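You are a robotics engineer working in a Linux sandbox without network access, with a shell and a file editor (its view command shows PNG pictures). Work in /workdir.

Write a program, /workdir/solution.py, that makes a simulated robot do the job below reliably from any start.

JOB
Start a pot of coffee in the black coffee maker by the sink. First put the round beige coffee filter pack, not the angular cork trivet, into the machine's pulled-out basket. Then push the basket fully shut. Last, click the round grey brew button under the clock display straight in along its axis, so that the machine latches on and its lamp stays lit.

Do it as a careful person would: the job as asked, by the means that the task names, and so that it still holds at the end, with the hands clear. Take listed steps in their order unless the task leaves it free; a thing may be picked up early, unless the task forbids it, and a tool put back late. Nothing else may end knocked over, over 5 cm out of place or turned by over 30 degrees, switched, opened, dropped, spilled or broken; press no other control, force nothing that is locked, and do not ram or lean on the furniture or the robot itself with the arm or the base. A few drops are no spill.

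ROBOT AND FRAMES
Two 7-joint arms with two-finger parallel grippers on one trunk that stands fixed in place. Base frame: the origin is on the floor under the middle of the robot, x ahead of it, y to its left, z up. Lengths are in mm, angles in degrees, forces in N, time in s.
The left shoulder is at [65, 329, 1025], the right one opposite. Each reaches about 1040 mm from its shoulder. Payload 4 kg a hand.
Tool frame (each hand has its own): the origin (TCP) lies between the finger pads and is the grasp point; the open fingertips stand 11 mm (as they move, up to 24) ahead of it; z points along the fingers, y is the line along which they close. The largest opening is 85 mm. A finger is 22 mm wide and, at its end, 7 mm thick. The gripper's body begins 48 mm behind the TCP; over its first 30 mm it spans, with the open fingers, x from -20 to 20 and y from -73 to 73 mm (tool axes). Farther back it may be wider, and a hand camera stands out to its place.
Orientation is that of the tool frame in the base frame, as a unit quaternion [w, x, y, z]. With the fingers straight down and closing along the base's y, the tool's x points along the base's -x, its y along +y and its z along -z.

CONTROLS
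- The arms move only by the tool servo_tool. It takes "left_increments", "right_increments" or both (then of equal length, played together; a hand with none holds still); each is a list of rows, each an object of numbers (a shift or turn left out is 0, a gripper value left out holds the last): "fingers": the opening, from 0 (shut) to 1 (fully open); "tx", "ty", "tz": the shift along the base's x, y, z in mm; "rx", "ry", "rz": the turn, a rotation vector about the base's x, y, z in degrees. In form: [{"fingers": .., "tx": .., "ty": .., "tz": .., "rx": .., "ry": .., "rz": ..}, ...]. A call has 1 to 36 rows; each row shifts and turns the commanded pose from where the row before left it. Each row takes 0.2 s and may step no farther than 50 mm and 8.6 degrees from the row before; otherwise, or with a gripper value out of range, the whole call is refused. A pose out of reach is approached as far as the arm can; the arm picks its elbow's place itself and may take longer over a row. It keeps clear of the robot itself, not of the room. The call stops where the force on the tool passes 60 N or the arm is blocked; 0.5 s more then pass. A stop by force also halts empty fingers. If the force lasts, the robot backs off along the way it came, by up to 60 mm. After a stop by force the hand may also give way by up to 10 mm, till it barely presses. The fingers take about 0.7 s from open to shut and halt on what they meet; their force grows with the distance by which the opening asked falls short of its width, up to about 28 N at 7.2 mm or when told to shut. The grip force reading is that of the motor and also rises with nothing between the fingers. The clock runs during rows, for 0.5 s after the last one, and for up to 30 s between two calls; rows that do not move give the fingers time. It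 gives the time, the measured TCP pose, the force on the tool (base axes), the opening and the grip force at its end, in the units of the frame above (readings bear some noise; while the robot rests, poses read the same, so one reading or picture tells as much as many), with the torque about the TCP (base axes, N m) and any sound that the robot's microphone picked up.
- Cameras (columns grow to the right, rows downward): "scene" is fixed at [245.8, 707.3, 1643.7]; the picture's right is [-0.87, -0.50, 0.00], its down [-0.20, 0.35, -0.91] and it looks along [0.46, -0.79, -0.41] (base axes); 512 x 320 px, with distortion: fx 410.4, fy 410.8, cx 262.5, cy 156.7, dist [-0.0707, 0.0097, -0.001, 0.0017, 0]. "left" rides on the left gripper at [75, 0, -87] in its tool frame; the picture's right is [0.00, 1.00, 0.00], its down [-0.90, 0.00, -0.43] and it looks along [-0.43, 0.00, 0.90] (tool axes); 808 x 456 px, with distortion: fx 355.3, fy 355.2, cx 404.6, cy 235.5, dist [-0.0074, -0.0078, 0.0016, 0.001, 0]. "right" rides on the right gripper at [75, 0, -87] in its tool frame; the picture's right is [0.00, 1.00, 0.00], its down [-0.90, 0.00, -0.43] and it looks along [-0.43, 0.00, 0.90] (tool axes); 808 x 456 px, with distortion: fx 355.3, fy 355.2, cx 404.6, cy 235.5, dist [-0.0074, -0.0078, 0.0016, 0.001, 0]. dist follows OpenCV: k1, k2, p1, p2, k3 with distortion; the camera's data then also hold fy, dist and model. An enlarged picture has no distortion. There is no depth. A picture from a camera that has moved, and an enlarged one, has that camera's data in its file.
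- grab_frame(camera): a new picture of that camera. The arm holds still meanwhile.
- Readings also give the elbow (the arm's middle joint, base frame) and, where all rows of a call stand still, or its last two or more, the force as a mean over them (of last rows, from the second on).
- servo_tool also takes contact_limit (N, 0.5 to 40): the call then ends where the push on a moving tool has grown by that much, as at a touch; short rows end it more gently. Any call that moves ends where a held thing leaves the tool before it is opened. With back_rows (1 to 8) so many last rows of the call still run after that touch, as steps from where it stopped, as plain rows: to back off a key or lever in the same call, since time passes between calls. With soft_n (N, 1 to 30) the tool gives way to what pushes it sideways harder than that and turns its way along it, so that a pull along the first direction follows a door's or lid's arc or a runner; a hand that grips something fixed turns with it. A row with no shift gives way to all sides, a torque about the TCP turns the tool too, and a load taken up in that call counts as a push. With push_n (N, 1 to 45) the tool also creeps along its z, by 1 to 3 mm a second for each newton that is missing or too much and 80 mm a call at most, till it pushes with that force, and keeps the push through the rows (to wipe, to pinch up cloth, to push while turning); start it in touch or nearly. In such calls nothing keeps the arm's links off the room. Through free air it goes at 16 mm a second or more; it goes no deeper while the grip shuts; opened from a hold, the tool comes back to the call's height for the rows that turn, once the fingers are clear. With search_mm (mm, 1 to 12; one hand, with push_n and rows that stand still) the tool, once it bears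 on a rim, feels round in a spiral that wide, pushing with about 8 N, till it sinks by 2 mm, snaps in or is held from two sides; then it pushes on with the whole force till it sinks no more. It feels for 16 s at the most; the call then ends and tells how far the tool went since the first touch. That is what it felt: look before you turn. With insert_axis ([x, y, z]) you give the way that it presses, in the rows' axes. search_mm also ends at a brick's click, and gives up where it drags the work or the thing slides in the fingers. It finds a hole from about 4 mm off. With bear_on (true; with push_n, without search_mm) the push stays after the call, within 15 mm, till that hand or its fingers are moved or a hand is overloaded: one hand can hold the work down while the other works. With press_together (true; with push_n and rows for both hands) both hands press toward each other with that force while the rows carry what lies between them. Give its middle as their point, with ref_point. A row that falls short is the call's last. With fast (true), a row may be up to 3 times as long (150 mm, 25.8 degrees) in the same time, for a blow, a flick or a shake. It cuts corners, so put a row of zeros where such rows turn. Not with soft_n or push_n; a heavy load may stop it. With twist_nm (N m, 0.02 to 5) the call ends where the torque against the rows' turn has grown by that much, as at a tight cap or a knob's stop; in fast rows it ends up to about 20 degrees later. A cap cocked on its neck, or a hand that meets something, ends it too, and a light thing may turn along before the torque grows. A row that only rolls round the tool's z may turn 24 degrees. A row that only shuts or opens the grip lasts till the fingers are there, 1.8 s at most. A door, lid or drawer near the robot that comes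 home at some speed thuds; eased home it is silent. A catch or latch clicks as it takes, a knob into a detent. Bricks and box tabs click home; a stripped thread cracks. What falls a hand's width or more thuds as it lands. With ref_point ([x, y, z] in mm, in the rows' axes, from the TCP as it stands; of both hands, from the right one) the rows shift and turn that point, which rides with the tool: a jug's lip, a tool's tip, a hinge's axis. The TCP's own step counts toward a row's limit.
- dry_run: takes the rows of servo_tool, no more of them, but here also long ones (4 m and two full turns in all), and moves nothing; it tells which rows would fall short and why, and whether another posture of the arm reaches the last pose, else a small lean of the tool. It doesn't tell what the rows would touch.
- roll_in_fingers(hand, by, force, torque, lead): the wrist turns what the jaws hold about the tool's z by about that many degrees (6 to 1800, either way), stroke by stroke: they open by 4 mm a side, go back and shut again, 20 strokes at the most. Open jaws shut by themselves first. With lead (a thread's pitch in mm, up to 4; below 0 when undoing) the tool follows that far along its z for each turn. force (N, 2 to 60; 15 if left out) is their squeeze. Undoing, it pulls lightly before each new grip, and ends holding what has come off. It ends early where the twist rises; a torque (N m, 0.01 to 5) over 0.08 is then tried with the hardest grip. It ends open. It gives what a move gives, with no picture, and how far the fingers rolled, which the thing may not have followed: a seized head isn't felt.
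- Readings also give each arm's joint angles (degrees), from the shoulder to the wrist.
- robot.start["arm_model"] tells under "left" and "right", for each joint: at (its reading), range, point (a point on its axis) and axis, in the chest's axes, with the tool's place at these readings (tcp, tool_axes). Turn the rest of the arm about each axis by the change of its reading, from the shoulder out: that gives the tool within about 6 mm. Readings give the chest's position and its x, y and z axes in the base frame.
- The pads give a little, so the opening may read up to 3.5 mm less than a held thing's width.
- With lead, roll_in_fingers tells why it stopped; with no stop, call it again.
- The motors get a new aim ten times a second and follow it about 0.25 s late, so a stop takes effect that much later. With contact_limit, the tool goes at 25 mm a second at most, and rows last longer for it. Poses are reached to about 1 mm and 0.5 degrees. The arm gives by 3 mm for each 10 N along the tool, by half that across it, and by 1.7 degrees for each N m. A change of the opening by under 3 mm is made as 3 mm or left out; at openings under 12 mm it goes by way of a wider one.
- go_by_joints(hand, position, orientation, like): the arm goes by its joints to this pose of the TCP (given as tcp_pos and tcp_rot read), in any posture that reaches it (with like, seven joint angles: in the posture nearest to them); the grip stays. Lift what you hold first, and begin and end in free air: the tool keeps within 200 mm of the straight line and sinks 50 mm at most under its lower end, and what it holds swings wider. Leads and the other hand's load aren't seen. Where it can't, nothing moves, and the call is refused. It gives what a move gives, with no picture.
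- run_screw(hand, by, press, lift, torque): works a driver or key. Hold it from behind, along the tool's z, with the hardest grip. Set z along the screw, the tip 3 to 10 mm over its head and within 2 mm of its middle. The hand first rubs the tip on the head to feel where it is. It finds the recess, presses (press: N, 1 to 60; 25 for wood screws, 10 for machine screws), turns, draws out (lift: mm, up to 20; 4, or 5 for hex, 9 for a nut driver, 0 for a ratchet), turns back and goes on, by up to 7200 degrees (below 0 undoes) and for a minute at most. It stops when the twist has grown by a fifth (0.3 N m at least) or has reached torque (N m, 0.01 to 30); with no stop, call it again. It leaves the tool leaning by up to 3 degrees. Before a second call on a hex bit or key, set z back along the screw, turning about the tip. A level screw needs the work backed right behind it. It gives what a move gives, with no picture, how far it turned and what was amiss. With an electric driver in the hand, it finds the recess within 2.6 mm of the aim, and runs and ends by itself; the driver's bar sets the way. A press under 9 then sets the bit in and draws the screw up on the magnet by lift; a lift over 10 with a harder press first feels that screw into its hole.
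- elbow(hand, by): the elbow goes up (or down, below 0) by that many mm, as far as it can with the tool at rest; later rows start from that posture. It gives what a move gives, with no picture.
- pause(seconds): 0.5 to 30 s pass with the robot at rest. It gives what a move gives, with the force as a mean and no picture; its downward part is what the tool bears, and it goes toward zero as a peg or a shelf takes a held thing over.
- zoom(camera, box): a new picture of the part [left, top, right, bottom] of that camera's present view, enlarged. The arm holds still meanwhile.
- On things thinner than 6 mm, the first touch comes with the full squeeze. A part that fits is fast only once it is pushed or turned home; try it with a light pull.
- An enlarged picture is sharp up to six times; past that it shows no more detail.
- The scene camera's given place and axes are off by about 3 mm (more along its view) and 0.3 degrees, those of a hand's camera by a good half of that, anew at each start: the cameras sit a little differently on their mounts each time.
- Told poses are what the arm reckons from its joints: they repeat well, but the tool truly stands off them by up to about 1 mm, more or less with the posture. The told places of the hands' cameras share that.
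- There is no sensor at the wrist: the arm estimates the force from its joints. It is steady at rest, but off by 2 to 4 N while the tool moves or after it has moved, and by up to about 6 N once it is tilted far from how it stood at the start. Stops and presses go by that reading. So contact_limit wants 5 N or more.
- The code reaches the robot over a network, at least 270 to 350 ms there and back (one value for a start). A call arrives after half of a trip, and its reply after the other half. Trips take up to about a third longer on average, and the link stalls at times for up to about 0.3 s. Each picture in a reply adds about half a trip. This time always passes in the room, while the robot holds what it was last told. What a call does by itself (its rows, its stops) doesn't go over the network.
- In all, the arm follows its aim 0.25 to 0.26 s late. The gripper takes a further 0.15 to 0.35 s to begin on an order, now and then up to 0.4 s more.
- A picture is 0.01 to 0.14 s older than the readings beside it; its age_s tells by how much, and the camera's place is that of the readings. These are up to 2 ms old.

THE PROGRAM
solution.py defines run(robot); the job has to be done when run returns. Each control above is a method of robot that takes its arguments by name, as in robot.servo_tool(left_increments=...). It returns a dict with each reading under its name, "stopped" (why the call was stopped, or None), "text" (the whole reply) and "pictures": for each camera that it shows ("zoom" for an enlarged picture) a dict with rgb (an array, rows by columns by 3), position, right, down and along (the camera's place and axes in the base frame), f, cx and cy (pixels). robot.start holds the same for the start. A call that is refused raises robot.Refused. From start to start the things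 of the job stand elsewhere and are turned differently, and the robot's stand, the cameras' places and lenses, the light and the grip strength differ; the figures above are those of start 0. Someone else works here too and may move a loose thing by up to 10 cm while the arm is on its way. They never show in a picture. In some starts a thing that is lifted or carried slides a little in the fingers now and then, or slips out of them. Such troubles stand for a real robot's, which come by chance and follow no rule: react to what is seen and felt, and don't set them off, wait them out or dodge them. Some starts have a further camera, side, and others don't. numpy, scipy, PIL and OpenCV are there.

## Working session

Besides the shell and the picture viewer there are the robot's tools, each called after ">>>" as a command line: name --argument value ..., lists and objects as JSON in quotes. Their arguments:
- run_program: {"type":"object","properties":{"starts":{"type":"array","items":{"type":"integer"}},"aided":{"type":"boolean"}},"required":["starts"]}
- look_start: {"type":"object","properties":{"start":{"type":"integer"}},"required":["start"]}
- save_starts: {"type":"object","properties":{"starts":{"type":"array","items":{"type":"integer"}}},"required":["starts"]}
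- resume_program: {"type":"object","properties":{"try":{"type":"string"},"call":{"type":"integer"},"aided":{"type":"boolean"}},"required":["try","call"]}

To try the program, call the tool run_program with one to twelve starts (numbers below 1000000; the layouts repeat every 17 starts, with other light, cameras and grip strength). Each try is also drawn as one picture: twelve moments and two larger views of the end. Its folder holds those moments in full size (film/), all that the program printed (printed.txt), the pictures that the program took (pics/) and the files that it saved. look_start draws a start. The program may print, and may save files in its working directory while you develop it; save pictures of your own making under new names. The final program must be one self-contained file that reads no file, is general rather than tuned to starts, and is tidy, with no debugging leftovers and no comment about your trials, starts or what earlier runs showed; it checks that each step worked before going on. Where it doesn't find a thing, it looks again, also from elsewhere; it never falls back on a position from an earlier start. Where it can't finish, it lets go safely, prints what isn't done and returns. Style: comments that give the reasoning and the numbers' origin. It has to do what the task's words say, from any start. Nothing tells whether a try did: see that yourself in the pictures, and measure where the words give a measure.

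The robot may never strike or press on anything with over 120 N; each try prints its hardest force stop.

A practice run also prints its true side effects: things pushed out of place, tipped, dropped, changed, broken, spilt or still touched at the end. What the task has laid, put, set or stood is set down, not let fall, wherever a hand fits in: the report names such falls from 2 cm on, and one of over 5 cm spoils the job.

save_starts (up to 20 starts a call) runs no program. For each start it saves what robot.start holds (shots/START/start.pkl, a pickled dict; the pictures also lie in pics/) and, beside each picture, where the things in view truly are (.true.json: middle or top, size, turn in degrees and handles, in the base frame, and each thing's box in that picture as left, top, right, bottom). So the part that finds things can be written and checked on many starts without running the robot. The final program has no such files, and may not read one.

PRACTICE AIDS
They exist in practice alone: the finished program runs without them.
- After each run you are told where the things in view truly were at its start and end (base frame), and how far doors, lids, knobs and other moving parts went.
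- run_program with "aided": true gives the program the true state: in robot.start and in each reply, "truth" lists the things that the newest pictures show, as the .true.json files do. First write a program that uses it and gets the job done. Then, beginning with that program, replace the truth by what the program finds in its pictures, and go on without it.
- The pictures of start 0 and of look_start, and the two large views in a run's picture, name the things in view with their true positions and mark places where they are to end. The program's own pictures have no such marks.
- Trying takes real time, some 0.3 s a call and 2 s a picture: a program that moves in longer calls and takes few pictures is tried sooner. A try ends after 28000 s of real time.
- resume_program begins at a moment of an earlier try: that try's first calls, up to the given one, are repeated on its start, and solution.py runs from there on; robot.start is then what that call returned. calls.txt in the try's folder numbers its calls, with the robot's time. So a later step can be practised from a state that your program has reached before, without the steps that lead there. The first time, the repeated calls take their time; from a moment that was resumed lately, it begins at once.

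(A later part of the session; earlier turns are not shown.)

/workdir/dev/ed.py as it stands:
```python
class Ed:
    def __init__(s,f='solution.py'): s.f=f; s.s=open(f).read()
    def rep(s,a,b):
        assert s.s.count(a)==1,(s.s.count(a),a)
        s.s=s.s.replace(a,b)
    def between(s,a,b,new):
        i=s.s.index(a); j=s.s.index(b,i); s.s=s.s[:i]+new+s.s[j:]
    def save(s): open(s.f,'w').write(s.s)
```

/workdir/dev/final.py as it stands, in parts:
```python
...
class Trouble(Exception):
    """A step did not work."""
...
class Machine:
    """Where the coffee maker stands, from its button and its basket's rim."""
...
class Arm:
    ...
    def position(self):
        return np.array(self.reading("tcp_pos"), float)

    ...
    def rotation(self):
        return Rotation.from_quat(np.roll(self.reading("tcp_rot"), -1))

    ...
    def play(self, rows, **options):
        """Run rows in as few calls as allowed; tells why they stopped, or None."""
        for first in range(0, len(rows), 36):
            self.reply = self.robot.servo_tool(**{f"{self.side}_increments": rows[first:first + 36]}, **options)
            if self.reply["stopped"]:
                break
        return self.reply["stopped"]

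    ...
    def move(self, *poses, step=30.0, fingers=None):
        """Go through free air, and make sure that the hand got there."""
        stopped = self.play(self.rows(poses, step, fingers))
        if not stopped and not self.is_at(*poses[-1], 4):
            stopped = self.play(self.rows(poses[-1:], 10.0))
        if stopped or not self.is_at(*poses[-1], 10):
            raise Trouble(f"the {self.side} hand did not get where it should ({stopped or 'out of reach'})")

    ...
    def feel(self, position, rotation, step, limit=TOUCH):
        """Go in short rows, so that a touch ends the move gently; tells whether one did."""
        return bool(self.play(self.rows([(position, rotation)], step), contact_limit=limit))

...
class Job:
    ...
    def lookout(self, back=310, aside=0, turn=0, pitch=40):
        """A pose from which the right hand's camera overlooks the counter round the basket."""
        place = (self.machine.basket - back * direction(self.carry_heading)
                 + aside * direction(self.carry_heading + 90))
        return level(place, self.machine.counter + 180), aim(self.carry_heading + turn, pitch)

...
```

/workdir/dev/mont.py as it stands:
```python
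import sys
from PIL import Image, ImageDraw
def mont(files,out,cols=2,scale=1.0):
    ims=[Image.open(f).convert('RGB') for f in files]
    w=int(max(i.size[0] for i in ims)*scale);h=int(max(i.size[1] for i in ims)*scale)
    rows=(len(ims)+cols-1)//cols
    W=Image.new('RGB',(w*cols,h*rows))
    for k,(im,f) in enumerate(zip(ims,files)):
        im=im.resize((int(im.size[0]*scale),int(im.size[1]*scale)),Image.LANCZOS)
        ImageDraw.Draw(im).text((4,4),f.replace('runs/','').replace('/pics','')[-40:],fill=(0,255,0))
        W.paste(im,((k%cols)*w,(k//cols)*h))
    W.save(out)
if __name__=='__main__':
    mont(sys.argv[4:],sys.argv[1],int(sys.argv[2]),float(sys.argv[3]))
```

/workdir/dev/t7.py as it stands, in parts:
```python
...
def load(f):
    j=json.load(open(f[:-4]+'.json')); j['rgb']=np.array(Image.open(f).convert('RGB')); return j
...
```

View /workdir/dev/lamps025.png

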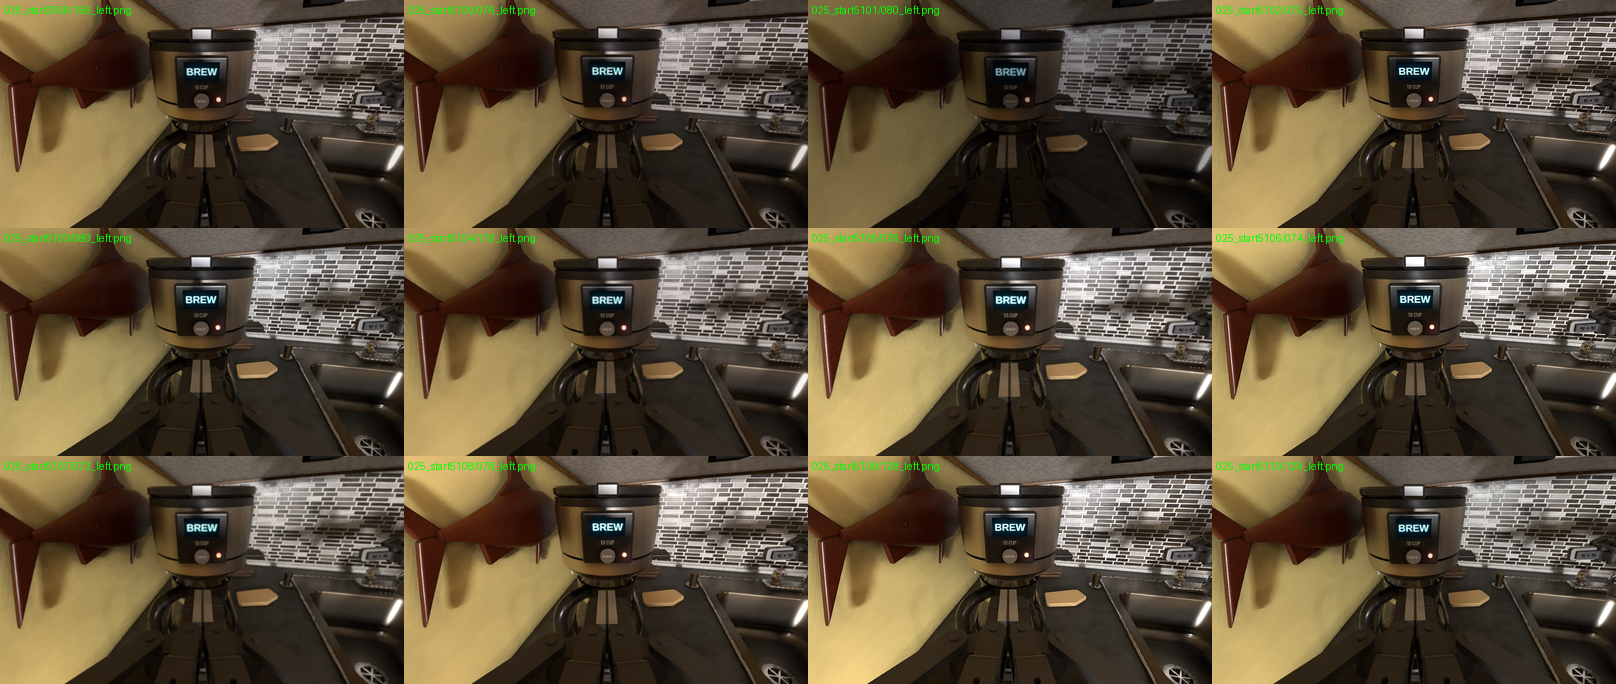

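View /workdir/dev/slip2056.png

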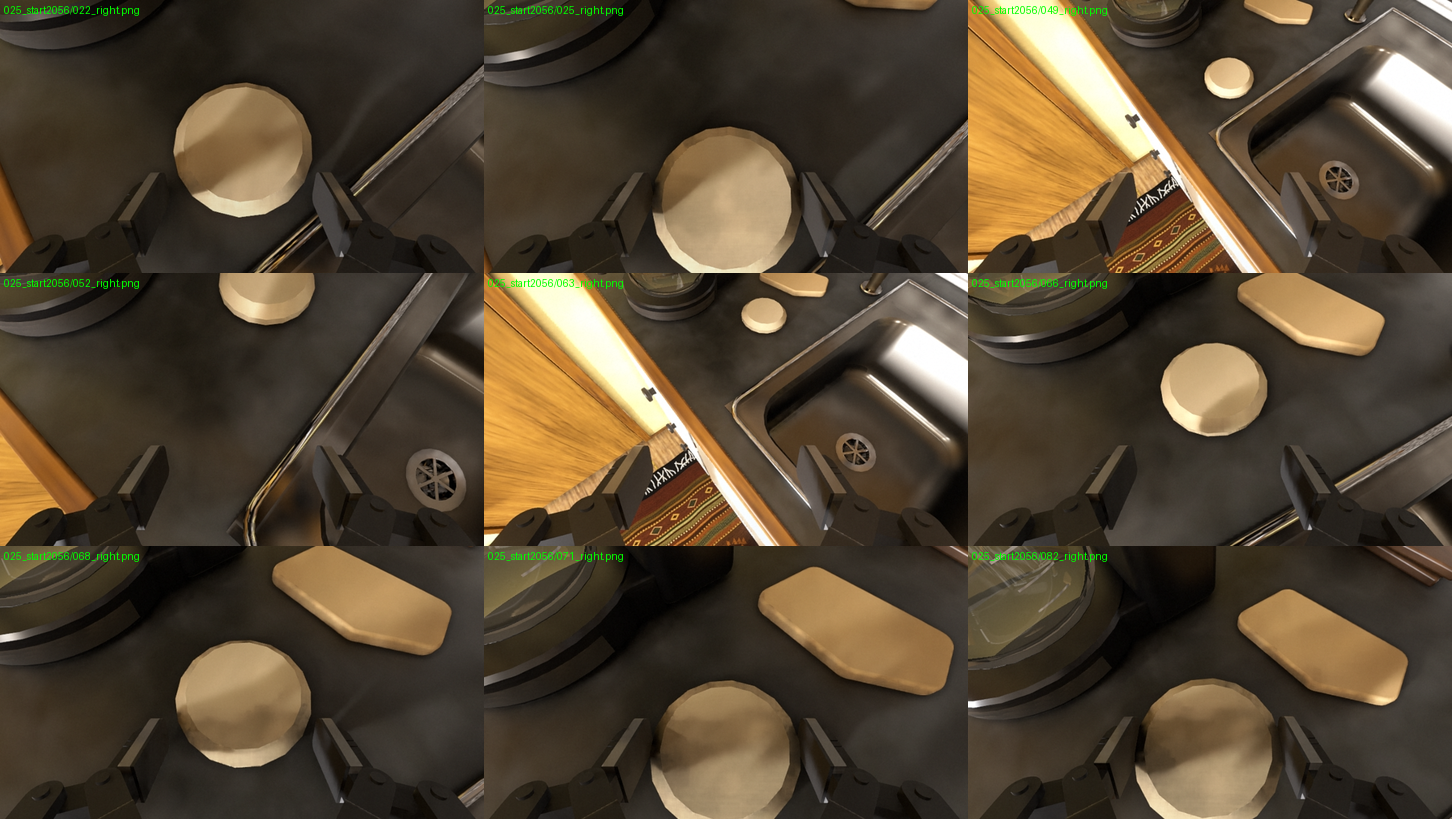

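>>> run_program --starts '[5111,5112,5113,5114,5115,5116,60013,141421,271828,314159,577215,862001]' --aided false

```text
start 5111: the program ran to its end; ended at 139 s after 58 calls; force stops 0; side effects: none; picture: runs/026_start5111/film.png
truly, at the start (base frame, mm): coffee filter pack middle [706.0, -96.0, 930.0], turned 62.0 degrees; inside of the coffee filter basket top [834.0, -102.0, 1124.0], turned -123.0 degrees; coffee filter basket middle [829.0, -109.0, 1131.0], slid to 140.0 (shut 0.0, open 140.0); brew button middle [832.0, 66.0, 1169.0], slid to -0.0 (shut 0.0, open 3.0); tap spout middle [708.0, -589.0, 1002.0], turned to 0.0 degrees (shut 0.0, open 80.0); toilet door middle [573.0, 651.0, 896.0], turned to 0.0 degrees (shut 0.0, open 100.0)
truly, at the end (base frame, mm): coffee filter pack middle [910.0, 17.0, 1133.0], turned 62.0 degrees; coffee filter basket middle [906.0, 9.0, 1131.0], slid to 0.0 (shut 0.0, open 140.0); brew button middle [832.0, 66.0, 1169.0], slid to -0.0 (shut 0.0, open 3.0); cork trivet middle [966.0, -232.0, 926.0], turned -110.0 degrees; coffee maker lid middle [907.0, 15.0, 1243.0], turned to 0.0 degrees (shut 0.0, open 130.0); coffee maker middle [938.0, -3.0, 1078.0], turned -123.0 degrees; coffee carafe middle [902.0, 42.0, 1029.0], turned -73.0 degrees; tap spout middle [708.0, -589.0, 1002.0], turned to 0.0 degrees (shut 0.0, open 80.0); hot tap middle [797.0, -631.0, 969.0], turned to 0.0 degrees (shut 0.0, open 120.0)
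truly, parts that move: coffee filter basket slides from 0 (shut) to 140 (open) mm: 140 at the start, -0 to 140 on the way, 0 at the end; brew button slides from 0 (shut) to 3 (open) mm: -0 at the start, -0 to 1.9 on the way, -0 at the end; tap spout turns from 0 (shut) to 80 (open) degrees: 0 at the start, 0 to 0 on the way, 0 at the end; toilet door turns from 0 (shut) to 100 (open) degrees: 0 at the start, 0 to 0 on the way, 0 at the end; coffee maker lid turns from 0 (shut) to 130 (open) degrees: 0 at the start, 0 to 0 on the way, 0 at the end; top sink drawer slides from 0 (shut) to 352 (open) mm: 0 at the start, 0 to 0 on the way, 0 at the end; hot tap turns from 0 (shut) to 120 (open) degrees: 0 at the start, 0 to 0 on the way, 0 at the end
The pack is in the basket, the basket is shut and the lamp is lit.

start 5112: the program ran to its end; ended at 223 s after 99 calls; force stops 0; side effects: none; picture: runs/026_start5112/film.png
truly, at the start (base frame, mm): coffee filter pack middle [795.0, -130.0, 930.0], turned 39.0 degrees; coffee filter basket middle [865.0, -144.0, 1131.0], slid to 140.0 (shut 0.0, open 140.0); brew button middle [868.0, 30.0, 1169.0], slid to -0.0 (shut 0.0, open 3.0); toilet door middle [608.0, 615.0, 896.0], turned to 0.0 degrees (shut 0.0, open 100.0)
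truly, at the end (base frame, mm): coffee filter pack middle [952.0, -11.0, 1133.0], turned 41.0 degrees; coffee filter basket middle [941.0, -27.0, 1131.0], slid to 0.0 (shut 0.0, open 140.0); brew button middle [868.0, 30.0, 1169.0], slid to -0.0 (shut 0.0, open 3.0); cork trivet middle [1002.0, -267.0, 926.0], turned -110.0 degrees; coffee maker lid middle [943.0, -21.0, 1243.0], turned to 0.0 degrees (shut 0.0, open 130.0); coffee maker middle [973.0, -38.0, 1078.0], turned -123.0 degrees; coffee carafe middle [937.0, 6.0, 1029.0], turned -73.0 degrees; tap spout middle [744.0, -624.0, 1002.0], turned to 0.0 degrees (shut 0.0, open 80.0); hot tap middle [832.0, -667.0, 969.0], turned to 0.0 degrees (shut 0.0, open 120.0)
truly, parts that move: coffee filter basket slides from 0 (shut) to 140 (open) mm: 140 at the start, -0 to 140 on the way, 0 at the end; brew button slides from 0 (shut) to 3 (open) mm: -0 at the start, -0 to 2.5 on the way, -0 at the end; toilet door turns from 0 (shut) to 100 (open) degrees: 0 at the start, 0 to 0 on the way, 0 at the end; coffee maker lid turns from 0 (shut) to 130 (open) degrees: 0 at the start, 0 to 0 on the way, 0 at the end; top sink drawer slides from 0 (shut) to 352 (open) mm: 0 at the start, 0 to 0 on the way, 0 at the end; tap spout turns from 0 (shut) to 80 (open) degrees: 0 at the start, 0 to 0 on the way, 0 at the end; hot tap turns from 0 (shut) to 120 (open) degrees: 0 at the start, 0 to 0 on the way, 0 at the end
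Trying again: the pack is no longer where it was.
Trying again: the hand is too flat for the basket and has to take the pack anew.
The pack is in the basket, the basket is shut and the lamp is lit.

start 5113: the program ran to its end; ended at 145 s after 60 calls; force stops 0; side effects: none; picture: runs/026_start5113/film.png
truly, at the start (base frame, mm): coffee filter pack middle [731.0, -110.0, 931.0], turned 138.0 degrees; inside of the coffee filter basket top [834.0, -173.0, 1124.0], turned -123.0 degrees; coffee filter basket middle [829.0, -179.0, 1131.0], slid to 140.0 (shut 0.0, open 140.0); toilet door middle [573.0, 580.0, 896.0], turned to 0.0 degrees (shut 0.0, open 100.0)
truly, at the end (base frame, mm): coffee filter pack middle [904.0, -56.0, 1133.0], turned 143.0 degrees; coffee filter basket middle [906.0, -62.0, 1131.0], slid to 0.0 (shut 0.0, open 140.0); brew button middle [832.0, -5.0, 1169.0], slid to -0.0 (shut 0.0, open 3.0); cork trivet middle [966.0, -302.0, 926.0], turned -110.0 degrees; coffee maker lid middle [907.0, -56.0, 1243.0], turned to 0.0 degrees (shut 0.0, open 130.0); coffee maker middle [938.0, -74.0, 1078.0], turned -123.0 degrees; coffee carafe middle [902.0, -29.0, 1029.0], turned -73.0 degrees; tap spout middle [708.0, -660.0, 1002.0], turned to 0.0 degrees (shut 0.0, open 80.0); hot tap middle [797.0, -702.0, 969.0], turned to 0.0 degrees (shut 0.0, open 120.0)
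truly, parts that move: coffee filter basket slides from 0 (shut) to 140 (open) mm: 140 at the start, -0 to 140 on the way, 0 at the end; toilet door turns from 0 (shut) to 100 (open) degrees: 0 at the start, 0 to 0 on the way, 0 at the end; brew button slides from 0 (shut) to 3 (open) mm: -0 at the start, -0 to 2.2 on the way, -0 at the end; coffee maker lid turns from 0 (shut) to 130 (open) degrees: 0 at the start, 0 to 0 on the way, 0 at the end; top sink drawer slides from 0 (shut) to 352 (open) mm: 0 at the start, 0 to 0 on the way, 0 at the end; tap spout turns from 0 (shut) to 80 (open) degrees: 0 at the start, 0 to 0 on the way, 0 at the end; hot tap turns from 0 (shut) to 120 (open) degrees: 0 at the start, 0 to 0 on the way, 0 at the end
The pack is in the basket, the basket is shut and the lamp is lit.

start 5114: the program ran to its end; ended at 147 s after 62 calls; force stops 0; side effects: none; picture: runs/026_start5114/film.png
truly, at the start (base frame, mm): coffee filter pack middle [675.0, -96.0, 931.0], turned -28.0 degrees; inside of the coffee filter basket top [798.0, -138.0, 1124.0], turned -123.0 degrees; coffee filter basket middle [794.0, -144.0, 1131.0], slid to 140.0 (shut 0.0, open 140.0); brew button middle [797.0, 30.0, 1169.0], slid to -0.0 (shut 0.0, open 3.0); toilet door middle [537.0, 615.0, 896.0], turned to 0.0 degrees (shut 0.0, open 100.0)
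truly, at the end (base frame, mm): coffee filter pack middle [875.0, -24.0, 1133.0], turned -29.0 degrees; coffee filter basket middle [870.0, -27.0, 1131.0], slid to 0.0 (shut 0.0, open 140.0); brew button middle [797.0, 30.0, 1169.0], slid to -0.0 (shut 0.0, open 3.0); cork trivet middle [931.0, -267.0, 926.0], turned -110.0 degrees; coffee maker lid middle [872.0, -21.0, 1243.0], turned to 0.0 degrees (shut 0.0, open 130.0); coffee maker middle [903.0, -38.0, 1078.0], turned -123.0 degrees; coffee carafe middle [866.0, 6.0, 1029.0], turned -73.0 degrees; tap spout middle [673.0, -624.0, 1002.0], turned to 0.0 degrees (shut 0.0, open 80.0); hot tap middle [762.0, -667.0, 969.0], turned to 0.0 degrees (shut 0.0, open 120.0)
truly, parts that move: coffee filter basket slides from 0 (shut) to 140 (open) mm: 140 at the start, -0 to 140 on the way, 0 at the end; brew button slides from 0 (shut) to 3 (open) mm: -0 at the start, -0 to 2 on the way, -0 at the end; toilet door turns from 0 (shut) to 100 (open) degrees: 0 at the start, 0 to 0 on the way, 0 at the end; coffee maker lid turns from 0 (shut) to 130 (open) degrees: 0 at the start, 0 to 0 on the way, 0 at the end; tap spout turns from 0 (shut) to 80 (open) degrees: 0 at the start, 0 to 0 on the way, 0 at the end; top sink drawer slides from 0 (shut) to 352 (open) mm: 0 at the start, 0 to 0 on the way, 0 at the end; hot tap turns from 0 (shut) to 120 (open) degrees: 0 at the start, 0 to 0 on the way, 0 at the end
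The pack is in the basket, the basket is shut and the lamp is lit.

start 5115: the program ran to its end; ended at 262 s after 116 calls; force stops 0; side effects: none; picture: runs/026_start5115/film.png
truly, at the start (base frame, mm): coffee filter pack middle [835.0, -244.0, 930.0], turned -76.0 degrees; inside of the coffee filter basket top [869.0, -138.0, 1124.0], turned -123.0 degrees; coffee filter basket middle [865.0, -144.0, 1131.0], slid to 140.0 (shut 0.0, open 140.0); toilet door middle [608.0, 615.0, 896.0], turned to 0.0 degrees (shut 0.0, open 100.0)
truly, at the end (base frame, mm): coffee filter pack middle [944.0, -21.0, 1133.0], turned -98.0 degrees; coffee filter basket middle [941.0, -26.0, 1131.0], slid to 0.0 (shut 0.0, open 140.0); brew button middle [868.0, 31.0, 1169.0], slid to -0.0 (shut 0.0, open 3.0); cork trivet middle [1002.0, -267.0, 926.0], turned -110.0 degrees; coffee maker lid middle [943.0, -21.0, 1243.0], turned to 0.0 degrees (shut 0.0, open 130.0); coffee maker middle [973.0, -38.0, 1078.0], turned -123.0 degrees; coffee carafe middle [937.0, 6.0, 1029.0], turned -73.0 degrees; tap spout middle [744.0, -624.0, 1002.0], turned to 0.0 degrees (shut 0.0, open 80.0); hot tap middle [832.0, -667.0, 969.0], turned to 0.0 degrees (shut 0.0, open 120.0)
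truly, parts that move: coffee filter basket slides from 0 (shut) to 140 (open) mm: 140 at the start, -0 to 140 on the way, 0 at the end; toilet door turns from 0 (shut) to 100 (open) degrees: 0 at the start, 0 to 0 on the way, 0 at the end; brew button slides from 0 (shut) to 3 (open) mm: -0 at the start, -0 to 2.4 on the way, -0 at the end; coffee maker lid turns from 0 (shut) to 130 (open) degrees: 0 at the start, 0 to 0 on the way, 0 at the end; top sink drawer slides from 0 (shut) to 352 (open) mm: 0 at the start, 0 to 0 on the way, 0 at the end; tap spout turns from 0 (shut) to 80 (open) degrees: 0 at the start, 0 to 0 on the way, 0 at the end; hot tap turns from 0 (shut) to 120 (open) degrees: 0 at the start, 0 to 0 on the way, 0 at the end
Trying again: the pack is no longer where it was.
Trying again: the pack is not held squarely.
Trying again: the hand is too flat for the basket and has to take the pack anew.
The pack is in the basket, the basket is shut and the lamp is lit.

start 5116: the program ran to its end; ended at 145 s after 62 calls; force stops 0; side effects: none; picture: runs/026_start5116/film.png
truly, at the start (base frame, mm): coffee filter pack middle [762.0, -148.0, 930.0], turned 74.0 degrees; coffee filter basket middle [829.0, -109.0, 1131.0], slid to 140.0 (shut 0.0, open 140.0); brew button middle [832.0, 66.0, 1169.0], slid to -0.0 (shut 0.0, open 3.0); tap spout middle [708.0, -589.0, 1002.0], turned to 0.0 degrees (shut 0.0, open 80.0); toilet door middle [573.0, 651.0, 896.0], turned to 0.0 degrees (shut 0.0, open 100.0)
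truly, at the end (base frame, mm): coffee filter pack middle [913.0, 20.0, 1133.0], turned 74.0 degrees; coffee filter basket middle [906.0, 9.0, 1131.0], slid to 0.0 (shut 0.0, open 140.0); brew button middle [832.0, 66.0, 1169.0], slid to -0.0 (shut 0.0, open 3.0); cork trivet middle [966.0, -232.0, 926.0], turned -110.0 degrees; coffee maker lid middle [907.0, 15.0, 1243.0], turned to 0.0 degrees (shut 0.0, open 130.0); coffee maker middle [938.0, -3.0, 1078.0], turned -123.0 degrees; coffee carafe middle [902.0, 42.0, 1029.0], turned -73.0 degrees; tap spout middle [708.0, -589.0, 1002.0], turned to 0.0 degrees (shut 0.0, open 80.0); hot tap middle [797.0, -631.0, 969.0], turned to 0.0 degrees (shut 0.0, open 120.0)
truly, parts that move: coffee filter basket slides from 0 (shut) to 140 (open) mm: 140 at the start, -0 to 140 on the way, 0 at the end; brew button slides from 0 (shut) to 3 (open) mm: -0 at the start, -0 to 2.5 on the way, -0 at the end; tap spout turns from 0 (shut) to 80 (open) degrees: 0 at the start, 0 to 0 on the way, 0 at the end; toilet door turns from 0 (shut) to 100 (open) degrees: 0 at the start, 0 to 0 on the way, 0 at the end; coffee maker lid turns from 0 (shut) to 130 (open) degrees: 0 at the start, 0 to 0 on the way, 0 at the end; hot tap turns from 0 (shut) to 120 (open) degrees: 0 at the start, 0 to 0 on the way, 0 at the end; top sink drawer slides from 0 (shut) to 352 (open) mm: 0 at the start, 0 to 0 on the way, 0 at the end
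The pack is in the basket, the basket is shut and the lamp is lit.

start 60013: the program ran to its end; ended at 139 s after 61 calls; force stops 0; side effects: none; picture: runs/026_start60013/film.png
truly, at the start (base frame, mm): coffee filter pack middle [647.0, -176.0, 933.0], turned -133.0 degrees; inside of the coffee filter basket top [834.0, -173.0, 1124.0], turned -123.0 degrees; coffee filter basket middle [829.0, -179.0, 1131.0], slid to 140.0 (shut 0.0, open 140.0); brew button middle [832.0, -5.0, 1169.0], slid to -0.0 (shut 0.0, open 3.0); toilet door middle [573.0, 580.0, 896.0], turned to 0.0 degrees (shut 0.0, open 100.0); tap spout middle [708.0, -660.0, 1002.0], turned to 0.0 degrees (shut 0.0, open 80.0)
truly, at the end (base frame, mm): coffee filter pack middle [913.0, -50.0, 1133.0], turned -138.0 degrees; coffee filter basket middle [906.0, -62.0, 1131.0], slid to 0.0 (shut 0.0, open 140.0); brew button middle [832.0, -5.0, 1169.0], slid to -0.0 (shut 0.0, open 3.0); cork trivet middle [966.0, -302.0, 926.0], turned -110.0 degrees; coffee maker lid middle [908.0, -56.0, 1243.0], turned to 0.0 degrees (shut 0.0, open 130.0); coffee maker middle [938.0, -74.0, 1078.0], turned -123.0 degrees; coffee carafe middle [902.0, -29.0, 1029.0], turned -73.0 degrees; tap spout middle [708.0, -660.0, 1002.0], turned to 0.0 degrees (shut 0.0, open 80.0); hot tap middle [797.0, -702.0, 969.0], turned to 0.0 degrees (shut 0.0, open 120.0)
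truly, parts that move: coffee filter basket slides from 0 (shut) to 140 (open) mm: 140 at the start, -0 to 140 on the way, 0 at the end; brew button slides from 0 (shut) to 3 (open) mm: -0 at the start, -0 to 2.7 on the way, -0 at the end; toilet door turns from 0 (shut) to 100 (open) degrees: 0 at the start, 0 to 0 on the way, 0 at the end; tap spout turns from 0 (shut) to 80 (open) degrees: 0 at the start, 0 to 0 on the way, 0 at the end; coffee maker lid turns from 0 (shut) to 130 (open) degrees: 0 at the start, 0 to 0 on the way, 0 at the end; top sink drawer slides from 0 (shut) to 352 (open) mm: 0 at the start, 0 to 0 on the way, 0 at the end; hot tap turns from 0 (shut) to 120 (open) degrees: 0 at the start, 0 to 0 on the way, 0 at the end
The pack is in the basket, the basket is shut and the lamp is lit.

start 141421: the program ran to its end; ended at 33 s after 17 calls; force stops 0; side effects: none; picture: runs/026_start141421/film.png
truly, at the start (base frame, mm): coffee filter pack middle [835.0, -244.0, 930.0], turned -76.0 degrees; coffee filter basket middle [865.0, -144.0, 1131.0], slid to 140.0 (shut 0.0, open 140.0); brew button middle [868.0, 30.0, 1169.0], slid to -0.0 (shut 0.0, open 3.0); tap spout middle [744.0, -624.0, 1002.0], turned to 0.0 degrees (shut 0.0, open 80.0); toilet door middle [608.0, 615.0, 896.0], turned to 0.0 degrees (shut 0.0, open 100.0)
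truly, at the end (base frame, mm): coffee filter pack middle [835.0, -244.0, 930.0], turned -76.0 degrees; coffee filter basket middle [865.0, -144.0, 1131.0], slid to 140.0 (shut 0.0, open 140.0); brew button middle [868.0, 30.0, 1169.0], slid to -0.0 (shut 0.0, open 3.0); tap spout middle [744.0, -624.0, 1002.0], turned to 0.0 degrees (shut 0.0, open 80.0); coffee maker lid middle [943.0, -21.0, 1243.0], turned to 0.0 degrees (shut 0.0, open 130.0); coffee carafe middle [937.0, 6.0, 1029.0], turned -73.0 degrees
truly, parts that move: coffee filter basket slides from 0 (shut) to 140 (open) mm: 140 at the start, 140 to 140 on the way, 140 at the end; brew button slides from 0 (shut) to 3 (open) mm: -0 at the start, -0 to -0 on the way, -0 at the end; tap spout turns from 0 (shut) to 80 (open) degrees: 0 at the start, 0 to 0 on the way, 0 at the end; toilet door turns from 0 (shut) to 100 (open) degrees: 0 at the start, 0 to 0 on the way, 0 at the end; coffee maker lid turns from 0 (shut) to 130 (open) degrees: 0 at the start, 0 to 0 on the way, 0 at the end
Could not stand clear: the right hand did not get where it should (out of reach).
Stopped: the right hand did not get where it should (out of reach). Not done: put the filter pack into the basket; push the basket shut; switch the machine on.

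start 271828: the program ran to its end; ended at 149 s after 60 calls; force stops 0; side effects: none; picture: runs/026_start271828/film.png
truly, at the start (base frame, mm): coffee filter pack middle [835.0, -244.0, 930.0], turned -76.0 degrees; coffee filter basket middle [865.0, -144.0, 1131.0], slid to 140.0 (shut 0.0, open 140.0); brew button middle [868.0, 30.0, 1169.0], slid to -0.0 (shut 0.0, open 3.0); toilet door middle [608.0, 615.0, 896.0], turned to 0.0 degrees (shut 0.0, open 100.0)
truly, at the end (base frame, mm): coffee filter pack middle [945.0, -19.0, 1133.0], turned -75.0 degrees; coffee filter basket middle [941.0, -27.0, 1131.0], slid to 0.0 (shut 0.0, open 140.0); brew button middle [868.0, 30.0, 1169.0], slid to -0.0 (shut 0.0, open 3.0); cork trivet middle [1002.0, -267.0, 926.0], turned -110.0 degrees; coffee maker lid middle [943.0, -21.0, 1243.0], turned to 0.0 degrees (shut 0.0, open 130.0); coffee maker middle [973.0, -38.0, 1078.0], turned -123.0 degrees; coffee carafe middle [937.0, 6.0, 1029.0], turned -73.0 degrees; tap spout middle [744.0, -624.0, 1002.0], turned to 0.0 degrees (shut 0.0, open 80.0); hot tap middle [832.0, -667.0, 969.0], turned to 0.0 degrees (shut 0.0, open 120.0)
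truly, parts that move: coffee filter basket slides from 0 (shut) to 140 (open) mm: 140 at the start, -0 to 140 on the way, 0 at the end; brew button slides from 0 (shut) to 3 (open) mm: -0 at the start, -0 to 2.6 on the way, -0 at the end; toilet door turns from 0 (shut) to 100 (open) degrees: 0 at the start, 0 to 0 on the way, 0 at the end; coffee maker lid turns from 0 (shut) to 130 (open) degrees: 0 at the start, 0 to 0 on the way, 0 at the end; top sink drawer slides from 0 (shut) to 352 (open) mm: 0 at the start, 0 to 0 on the way, 0 at the end; tap spout turns from 0 (shut) to 80 (open) degrees: 0 at the start, 0 to 0 on the way, 0 at the end; hot tap turns from 0 (shut) to 120 (open) degrees: 0 at the start, 0 to 0 on the way, 0 at the end
The pack is in the basket, the basket is shut and the lamp is lit.

start 314159: the program ran to its end; ended at 138 s after 62 calls; force stops 0; side effects: none; picture: runs/026_start314159/film.png
truly, at the start (base frame, mm): coffee filter pack middle [762.0, -148.0, 930.0], turned 74.0 degrees; inside of the coffee filter basket top [834.0, -102.0, 1124.0], turned -123.0 degrees; coffee filter basket middle [829.0, -109.0, 1131.0], slid to 140.0 (shut 0.0, open 140.0); brew button middle [832.0, 66.0, 1169.0], slid to -0.0 (shut 0.0, open 3.0); tap spout middle [708.0, -589.0, 1002.0], turned to 0.0 degrees (shut 0.0, open 80.0); toilet door middle [573.0, 651.0, 896.0], turned to 0.0 degrees (shut 0.0, open 100.0); hot tap middle [797.0, -631.0, 969.0], turned to 0.0 degrees (shut 0.0, open 120.0)
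truly, at the end (base frame, mm): coffee filter pack middle [908.0, 15.0, 1133.0], turned 75.0 degrees; coffee filter basket middle [906.0, 9.0, 1131.0], slid to 0.0 (shut 0.0, open 140.0); brew button middle [832.0, 66.0, 1169.0], slid to -0.0 (shut 0.0, open 3.0); cork trivet middle [966.0, -232.0, 926.0], turned -110.0 degrees; coffee maker lid middle [907.0, 15.0, 1243.0], turned to 0.0 degrees (shut 0.0, open 130.0); coffee maker middle [938.0, -3.0, 1078.0], turned -123.0 degrees; coffee carafe middle [902.0, 42.0, 1029.0], turned -73.0 degrees; tap spout middle [708.0, -589.0, 1002.0], turned to 0.0 degrees (shut 0.0, open 80.0); hot tap middle [797.0, -631.0, 969.0], turned to 0.0 degrees (shut 0.0, open 120.0)
truly, parts that move: coffee filter basket slides from 0 (shut) to 140 (open) mm: 140 at the start, -0 to 140 on the way, 0 at the end; brew button slides from 0 (shut) to 3 (open) mm: -0 at the start, -0 to 2.2 on the way, -0 at the end; tap spout turns from 0 (shut) to 80 (open) degrees: 0 at the start, 0 to 0 on the way, 0 at the end; toilet door turns from 0 (shut) to 100 (open) degrees: 0 at the start, 0 to 0 on the way, 0 at the end; hot tap turns from 0 (shut) to 120 (open) degrees: 0 at the start, 0 to 0 on the way, 0 at the end; coffee maker lid turns from 0 (shut) to 130 (open) degrees: 0 at the start, 0 to 0 on the way, 0 at the end; top sink drawer slides from 0 (shut) to 352 (open) mm: 0 at the start, 0 to 0 on the way, 0 at the end
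The pack is in the basket, the basket is shut and the lamp is lit.

start 577215: the program ran to its end; ended at 143 s after 64 calls; force stops 0; side effects: none; picture: runs/026_start577215/film.png
truly, at the start (base frame, mm): coffee filter pack middle [675.0, -96.0, 931.0], turned -28.0 degrees; coffee filter basket middle [794.0, -144.0, 1131.0], slid to 140.0 (shut 0.0, open 140.0); toilet door middle [537.0, 615.0, 896.0], turned to 0.0 degrees (shut 0.0, open 100.0); tap spout middle [673.0, -624.0, 1002.0], turned to 0.0 degrees (shut 0.0, open 80.0)
truly, at the end (base frame, mm): coffee filter pack middle [880.0, -19.0, 1133.0], turned -28.0 degrees; coffee filter basket middle [870.0, -27.0, 1131.0], slid to 0.0 (shut 0.0, open 140.0); brew button middle [797.0, 30.0, 1169.0], slid to -0.0 (shut 0.0, open 3.0); cork trivet middle [931.0, -267.0, 926.0], turned -110.0 degrees; coffee maker lid middle [872.0, -21.0, 1243.0], turned to 0.0 degrees (shut 0.0, open 130.0); coffee maker middle [903.0, -38.0, 1078.0], turned -123.0 degrees; coffee carafe middle [866.0, 6.0, 1029.0], turned -73.0 degrees; tap spout middle [673.0, -624.0, 1002.0], turned to 0.0 degrees (shut 0.0, open 80.0); hot tap middle [762.0, -667.0, 969.0], turned to 0.0 degrees (shut 0.0, open 120.0)
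truly, parts that move: coffee filter basket slides from 0 (shut) to 140 (open) mm: 140 at the start, -0 to 140 on the way, 0 at the end; toilet door turns from 0 (shut) to 100 (open) degrees: 0 at the start, 0 to 0 on the way, 0 at the end; tap spout turns from 0 (shut) to 80 (open) degrees: 0 at the start, 0 to 0 on the way, 0 at the end; coffee maker lid turns from 0 (shut) to 130 (open) degrees: 0 at the start, 0 to 0 on the way, 0 at the end; brew button slides from 0 (shut) to 3 (open) mm: -0 at the start, -0 to 2.7 on the way, -0 at the end; top sink drawer slides from 0 (shut) to 352 (open) mm: 0 at the start, 0 to 0 on the way, 0 at the end; hot tap turns from 0 (shut) to 120 (open) degrees: 0 at the start, 0 to 0 on the way, 0 at the end
The pack is in the basket, the basket is shut and the lamp is lit.

start 862001: the program ran to its end; ended at 147 s after 62 calls; force stops 0; side effects: none; picture: runs/026_start862001/film.png
truly, at the start (base frame, mm): coffee filter pack middle [762.0, -148.0, 930.0], turned 74.0 degrees; coffee filter basket middle [829.0, -109.0, 1131.0], slid to 140.0 (shut 0.0, open 140.0); brew button middle [832.0, 66.0, 1169.0], slid to -0.0 (shut 0.0, open 3.0); tap spout middle [708.0, -589.0, 1002.0], turned to 0.0 degrees (shut 0.0, open 80.0); toilet door middle [573.0, 651.0, 896.0], turned to 0.0 degrees (shut 0.0, open 100.0)
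truly, at the end (base frame, mm): coffee filter pack middle [912.0, 19.0, 1133.0], turned 75.0 degrees; coffee filter basket middle [906.0, 9.0, 1131.0], slid to 0.0 (shut 0.0, open 140.0); brew button middle [832.0, 66.0, 1169.0], slid to -0.0 (shut 0.0, open 3.0); cork trivet middle [966.0, -232.0, 926.0], turned -110.0 degrees; coffee maker lid middle [907.0, 15.0, 1243.0], turned to 0.0 degrees (shut 0.0, open 130.0); coffee maker middle [938.0, -3.0, 1078.0], turned -123.0 degrees; coffee carafe middle [902.0, 42.0, 1029.0], turned -73.0 degrees; tap spout middle [708.0, -589.0, 1002.0], turned to 0.0 degrees (shut 0.0, open 80.0); hot tap middle [797.0, -631.0, 969.0], turned to 0.0 degrees (shut 0.0, open 120.0)
truly, parts that move: coffee filter basket slides from 0 (shut) to 140 (open) mm: 140 at the start, -0 to 140 on the way, 0 at the end; brew button slides from 0 (shut) to 3 (open) mm: -0 at the start, -0 to 1.8 on the way, -0 at the end; tap spout turns from 0 (shut) to 80 (open) degrees: 0 at the start, 0 to 0 on the way, 0 at the end; toilet door turns from 0 (shut) to 100 (open) degrees: 0 at the start, 0 to 0 on the way, 0 at the end; coffee maker lid turns from 0 (shut) to 130 (open) degrees: 0 at the start, 0 to 0 on the way, 0 at the end; top sink drawer slides from 0 (shut) to 352 (open) mm: 0 at the start, 0 to 0 on the way, 0 at the end; hot tap turns from 0 (shut) to 120 (open) degrees: 0 at the start, 0 to 0 on the way, 0 at the end
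The pack is in the basket, the basket is shut and the lamp is lit.
```

```bash
cd /workdir && cat runs/026_start141421/calls.txt; ls runs/026_start141421/pics; python dev/replay.py runs/026_start141421; for f in runs/026_start141421/pics/*_right.json; do echo $f; cat $f; echo; done; python dev/mont.py dev/f141421.png 3 0.6 $(ls runs/026_start141421/pics/*.png)
```

```text
1 9.2 s go_by_joints
2 10.4 s servo_tool
3 10.7 s grab_frame
4 12.9 s servo_tool
5 13.3 s grab_frame
6 16.5 s servo_tool
7 16.9 s grab_frame
8 20.1 s servo_tool
9 20.5 s grab_frame
10 22.8 s servo_tool
11 25.4 s servo_tool
12 26.5 s servo_tool
13 28.6 s servo_tool
14 29.8 s servo_tool
15 31.4 s servo_tool
16 32.5 s servo_tool
000_left.json
000_left.png
000_right.json
000_right.png
000_scene.json
000_scene.png
000_side.json
000_side.png
004_left.json
004_left.png
006_left.json
006_left.png
009_left.json
009_left.png
011_left.json
011_left.png
runs/026_start141421 h -33.09 open 141.7 [ 864.9    28.41 1168.92] 0.78 [ 866.28 -141.67 1153.62] 0.73
runs/026_start141421/pics/000_right.json
{"position": [423.8, -334.8, 1216.6], "right": [-0.0, 1.0, -0.0006], "down": [0.9019, 0.0002, 0.4319], "along": [0.4319, -0.0005, -0.9019], "f": 355.3, "cx": 404.6, "cy": 235.5, "fy": 355.2, "dist": [-0.0074, -0.0078, 0.0016, 0.001, 0], "model": "radial", "age_s": 0.03}
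```

View /workdir/runs/026_start141421/film.png

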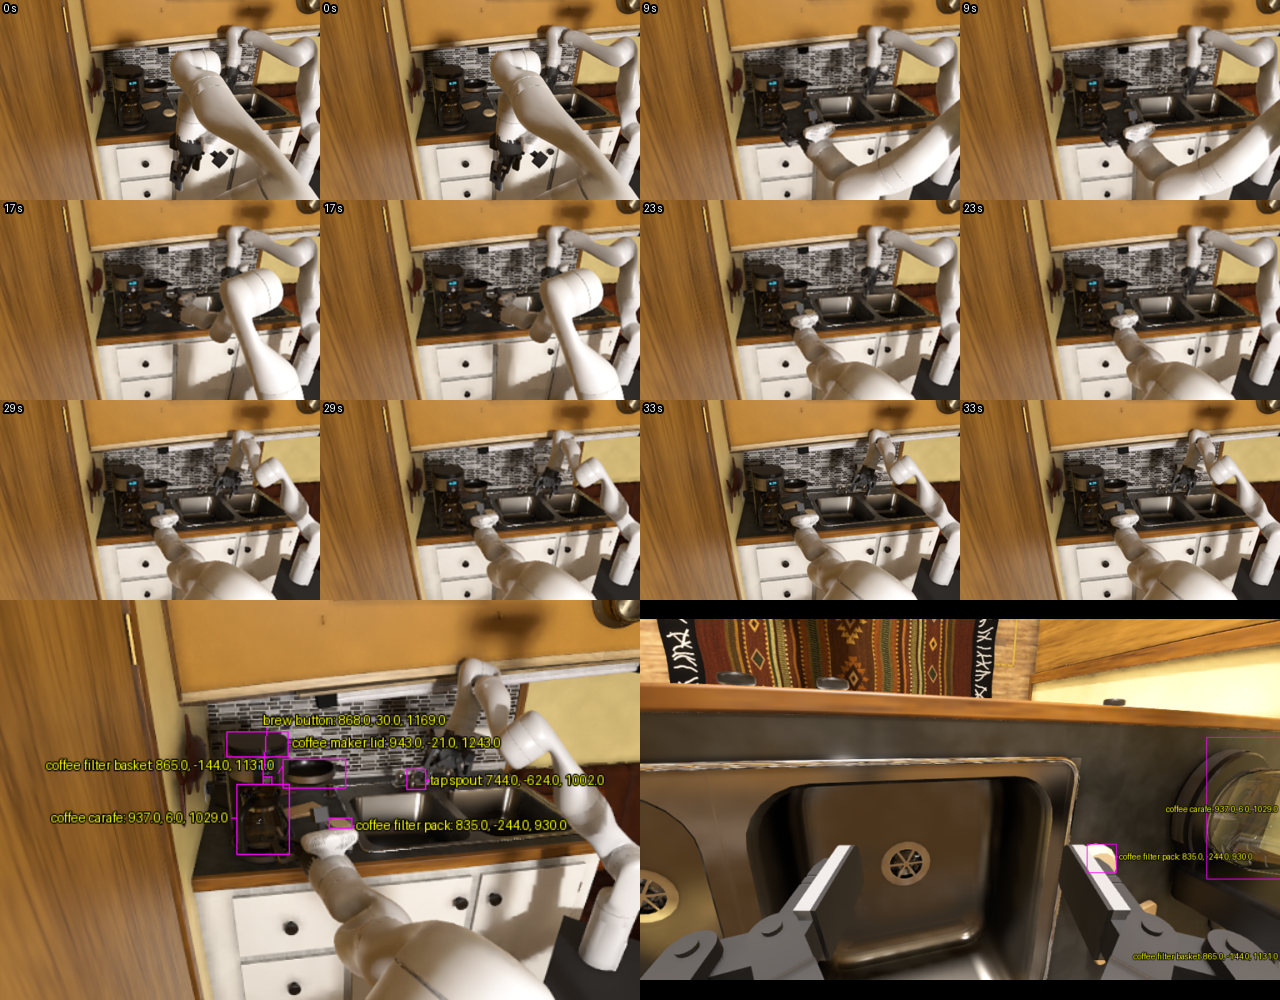

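```bash
cd /workdir && cp solution.py dev/final.py && cat >> solution.py <<'EOF'


def run(robot):
    job = Job(robot); right = job.right
    job.machine = Machine(np.array([864.9, 28.41, 1168.92]), np.array([866.28, -141.67, 1153.62]))
    print({k: robot.start[k] for k in ("right_tcp_pos", "right_tcp_rot", "right_joint angles", "left_tcp_pos", "left_elbow", "left_joint angles")})
    print("range", robot.start.get("arm_model", {}).get("right", {}).get("range"))
    p, r = job.lookout()
    print("goal", p)
    try:
        middle = np.mean(robot.start["arm_model"]["right"]["range"], axis=1).tolist()
    except Exception as e:
        print("no model", e); middle = [0, 0, 0, 0, 0, 0, 0]
    print(middle)
    for like in (middle, None):
        try:
            kw = {} if like is None else {"like": like}
            rep = robot.go_by_joints(hand="right", position=p.tolist(), orientation=np.roll(r.as_quat(), 1).tolist(), **kw)
            print("ok", like, rep["right_joint angles"], rep["right_tcp_pos"], rep["stopped"]); break
        except robot.Refused as e:
            print("refused", like, e)
EOF
```

```text
(no output)
```

>>> resume_program --try "runs/026_start141421" --call 10

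```text
start 141421: the program ran to its end; ended at 30 s after 2 calls; force stops 0; side effects: none; picture: runs/027_start141421/film.png
truly, at the start (base frame, mm): coffee filter pack middle [835.0, -244.0, 930.0], turned -76.0 degrees; coffee filter basket middle [865.0, -144.0, 1131.0], slid to 140.0 (shut 0.0, open 140.0); brew button middle [868.0, 30.0, 1169.0], slid to -0.0 (shut 0.0, open 3.0); tap spout middle [744.0, -624.0, 1002.0], turned to 0.0 degrees (shut 0.0, open 80.0); toilet door middle [608.0, 615.0, 896.0], turned to 0.0 degrees (shut 0.0, open 100.0)
truly, at the end (base frame, mm): coffee filter pack middle [835.0, -244.0, 930.0], turned -76.0 degrees; coffee filter basket middle [865.0, -144.0, 1131.0], slid to 140.0 (shut 0.0, open 140.0); brew button middle [868.0, 30.0, 1169.0], slid to -0.0 (shut 0.0, open 3.0); coffee maker lid middle [943.0, -21.0, 1243.0], turned to 0.0 degrees (shut 0.0, open 130.0); coffee carafe middle [937.0, 6.0, 1029.0], turned -73.0 degrees
truly, parts that move: coffee filter basket slides from 0 (shut) to 140 (open) mm: 140 at the start, 140 to 140 on the way, 140 at the end; brew button slides from 0 (shut) to 3 (open) mm: -0 at the start, -0 to -0 on the way, -0 at the end; tap spout turns from 0 (shut) to 80 (open) degrees: 0 at the start, 0 to 0 on the way, 0 at the end; toilet door turns from 0 (shut) to 100 (open) degrees: 0 at the start, 0 to 0 on the way, 0 at the end; coffee maker lid turns from 0 (shut) to 130 (open) degrees: 0 at the start, 0 to 0 on the way, 0 at the end
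{'right_tcp_pos': [498.9, -335.3, 1129.3], 'right_tcp_rot': [0.0, 0.0, 1.0, 0.0], 'right_joint angles': [39.1, 25.0, 66.6, 72.1, -23.0, 96.8, -157.6], 'left_tcp_pos': [630.9, 182.2, 1169.3], 'left_elbow': [212.1, 559.9, 1343.0], 'left_joint angles': [-54.4, 41.8, -75.5, 124.9, 20.6, -38.4, 25.0]}
range [[-175.0, 175.0], [-126.0, 126.0], [-175.0, 175.0], [2.0, 145.0], [-175.0, 175.0], [-117.0, 117.0], [-175.0, 175.0]]
goal [ 557.93047212 -173.61634027 1099.92      ]
[0.0, 0.0, 0.0, 73.5, 0.0, 0.0, 0.0]
refused [0.0, 0.0, 0.0, 73.5, 0.0, 0.0, 0.0] it found no way there; nothing moved
ok None [97.2, 1.7, 73.8, 116.9, 40.9, 18.9, -52.1] [558.0, -173.3, 1100.4] None
```

```bash
cd /workdir && cp dev/final.py solution.py && cp solution.py dev/sol_v7.py && python - <<'EOF'
import sys; sys.path.insert(0,'dev')
from ed import Ed
e=Ed()
e.between('    def swing(self','    def feel(self','''    def by_joints(self, position, rotation, **options):
        """Tells whether the robot found a way by joints to the pose; if not, nothing moves."""
        try:
            self.reply = self.robot.go_by_joints(hand=self.side, position=position.tolist(),
                                                 orientation=np.roll(rotation.as_quat(), 1).tolist(), **options)
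        except self.robot.Refused:
            return False
        return True

    def swing(self, position, rotation):
        """Go by joints, through wide free air, into the posture farthest from the joints' limits."""
        middle = np.mean(self.robot.start["arm_model"][self.side]["range"], axis=1).tolist()
        for _ in range(3):
            if self.by_joints(position, rotation, like=middle):
                return
            # No way from here: try again from any posture at the goal, or from part of the way.
            if not self.by_joints(position, rotation):
                rows = self.rows([(position, rotation)], 30.0)
                if self.play(rows[:len(rows) // 3]):
                    raise Trouble(f"the {self.side} hand met something on its way")
        self.move((position, rotation))

''')
e.save()
EOF
cp solution.py dev/final.py; python - <<'EOF'
import pickle,glob
for p in sorted(glob.glob('shots/*/start.pkl'),key=lambda p:int(p.split('/')[1])):
    s=pickle.load(open(p,'rb')); print(p.split('/')[1], s['left_tcp_pos'], [round(a) for a in s['left_joint angles']], s['right_tcp_pos'], [round(a) for a in s['right_joint angles']])
EOF
```

```text
0 [373.5, 335.3, 1129.2] [106, -30, 69, 93, 28, 98, 144] [373.8, -335.4, 1129.2] [115, -40, 62, 93, 36, 106, 131]
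1 [373.9, 334.9, 1129.2] [-108, -18, -80, 90, -18, 93, -153] [498.7, -335.1, 1129.3] [39, 25, 67, 72, -23, 97, -158]
2 [373.3, 334.8, 1130.2] [116, -41, 61, 93, 37, 107, 129] [498.8, -335.3, 1129.4] [39, 25, 67, 72, -23, 97, -158]
3 [374.0, 335.6, 1129.2] [109, -33, 67, 93, 30, 100, 140] [499.1, -335.4, 1129.3] [39, 25, 67, 72, -23, 97, -158]
4 [373.2, 335.6, 1129.2] [-108, -17, -81, 90, -17, 93, -154] [499.0, -335.5, 1129.2] [39, 25, 67, 72, -23, 97, -158]
5 [374.1, 335.2, 1130.0] [-109, -21, -78, 90, -20, 94, -149] [374.3, -335.4, 1129.6] [-110, -22, -77, 90, -21, 95, -148]
6 [373.4, 335.3, 1129.1] [108, -32, 68, 93, 30, 99, 142] [373.7, -335.4, 1129.1] [115, -40, 62, 93, 36, 106, 131]
7 [373.6, 335.5, 1129.1] [113, -38, 63, 93, 34, 104, 134] [498.6, -335.5, 1128.8] [39, 25, 67, 72, -23, 97, -158]
8 [373.6, 335.6, 1129.3] [-108, -17, -81, 90, -17, 93, -154] [498.9, -335.6, 1129.2] [39, 25, 67, 72, -23, 97, -158]
9 [373.1, 335.3, 1129.1] [113, -38, 63, 93, 34, 104, 134] [499.1, -335.4, 1129.5] [39, 25, 67, 72, -23, 97, -158]
10 [373.9, 335.4, 1129.3] [-107, -16, -82, 90, -16, 92, -155] [373.5, -335.5, 1129.1] [112, -37, 64, 93, 34, 103, 134]
11 [373.7, 335.8, 1129.3] [-110, -22, -76, 90, -21, 95, -148] [373.9, -335.5, 1129.1] [115, -40, 62, 93, 36, 106, 131]
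12 [373.8, 335.3, 1129.3] [-107, -16, -82, 90, -16, 92, -155] [373.9, -335.6, 1129.1] [112, -37, 64, 93, 34, 103, 134]
13 [373.0, 335.3, 1129.2] [113, -38, 63, 93, 34, 104, 134] [498.8, -335.4, 1129.2] [39, 25, 67, 72, -23, 97, -158]
14 [373.4, 335.4, 1129.2] [-109, -21, -78, 90, -20, 94, -149] [373.7, -334.6, 1129.7] [-109, -22, -77, 90, -21, 95, -148]
15 [373.5, 335.5, 1129.2] [-107, -16, -82, 90, -16, 92, -155] [373.6, -335.5, 1128.9] [113, -37, 64, 93, 34, 103, 134]
16 [373.6, 334.9, 1129.4] [-110, -22, -76, 90, -21, 95, -148] [374.1, -335.4, 1129.4] [115, -40, 62, 93, 36, 106, 131]
```

>>> save_starts --starts '[141421,5115,271828,2055,52001,908070]'

```text
shots/141421: start.pkl, pics/000_scene.true.json, pics/000_right.true.json, pics/000_left.true.json, pics/000_side.true.json
shots/5115: start.pkl, pics/000_scene.true.json, pics/000_right.true.json, pics/000_left.true.json
shots/271828: start.pkl, pics/000_scene.true.json, pics/000_right.true.json, pics/000_left.true.json
shots/2055: start.pkl, pics/000_scene.true.json, pics/000_right.true.json, pics/000_left.true.json, pics/000_side.true.json
shots/52001: start.pkl, pics/000_scene.true.json, pics/000_right.true.json, pics/000_left.true.json, pics/000_side.true.json
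shots/908070: start.pkl, pics/000_scene.true.json, pics/000_right.true.json, pics/000_left.true.json, pics/000_side.true.json
```

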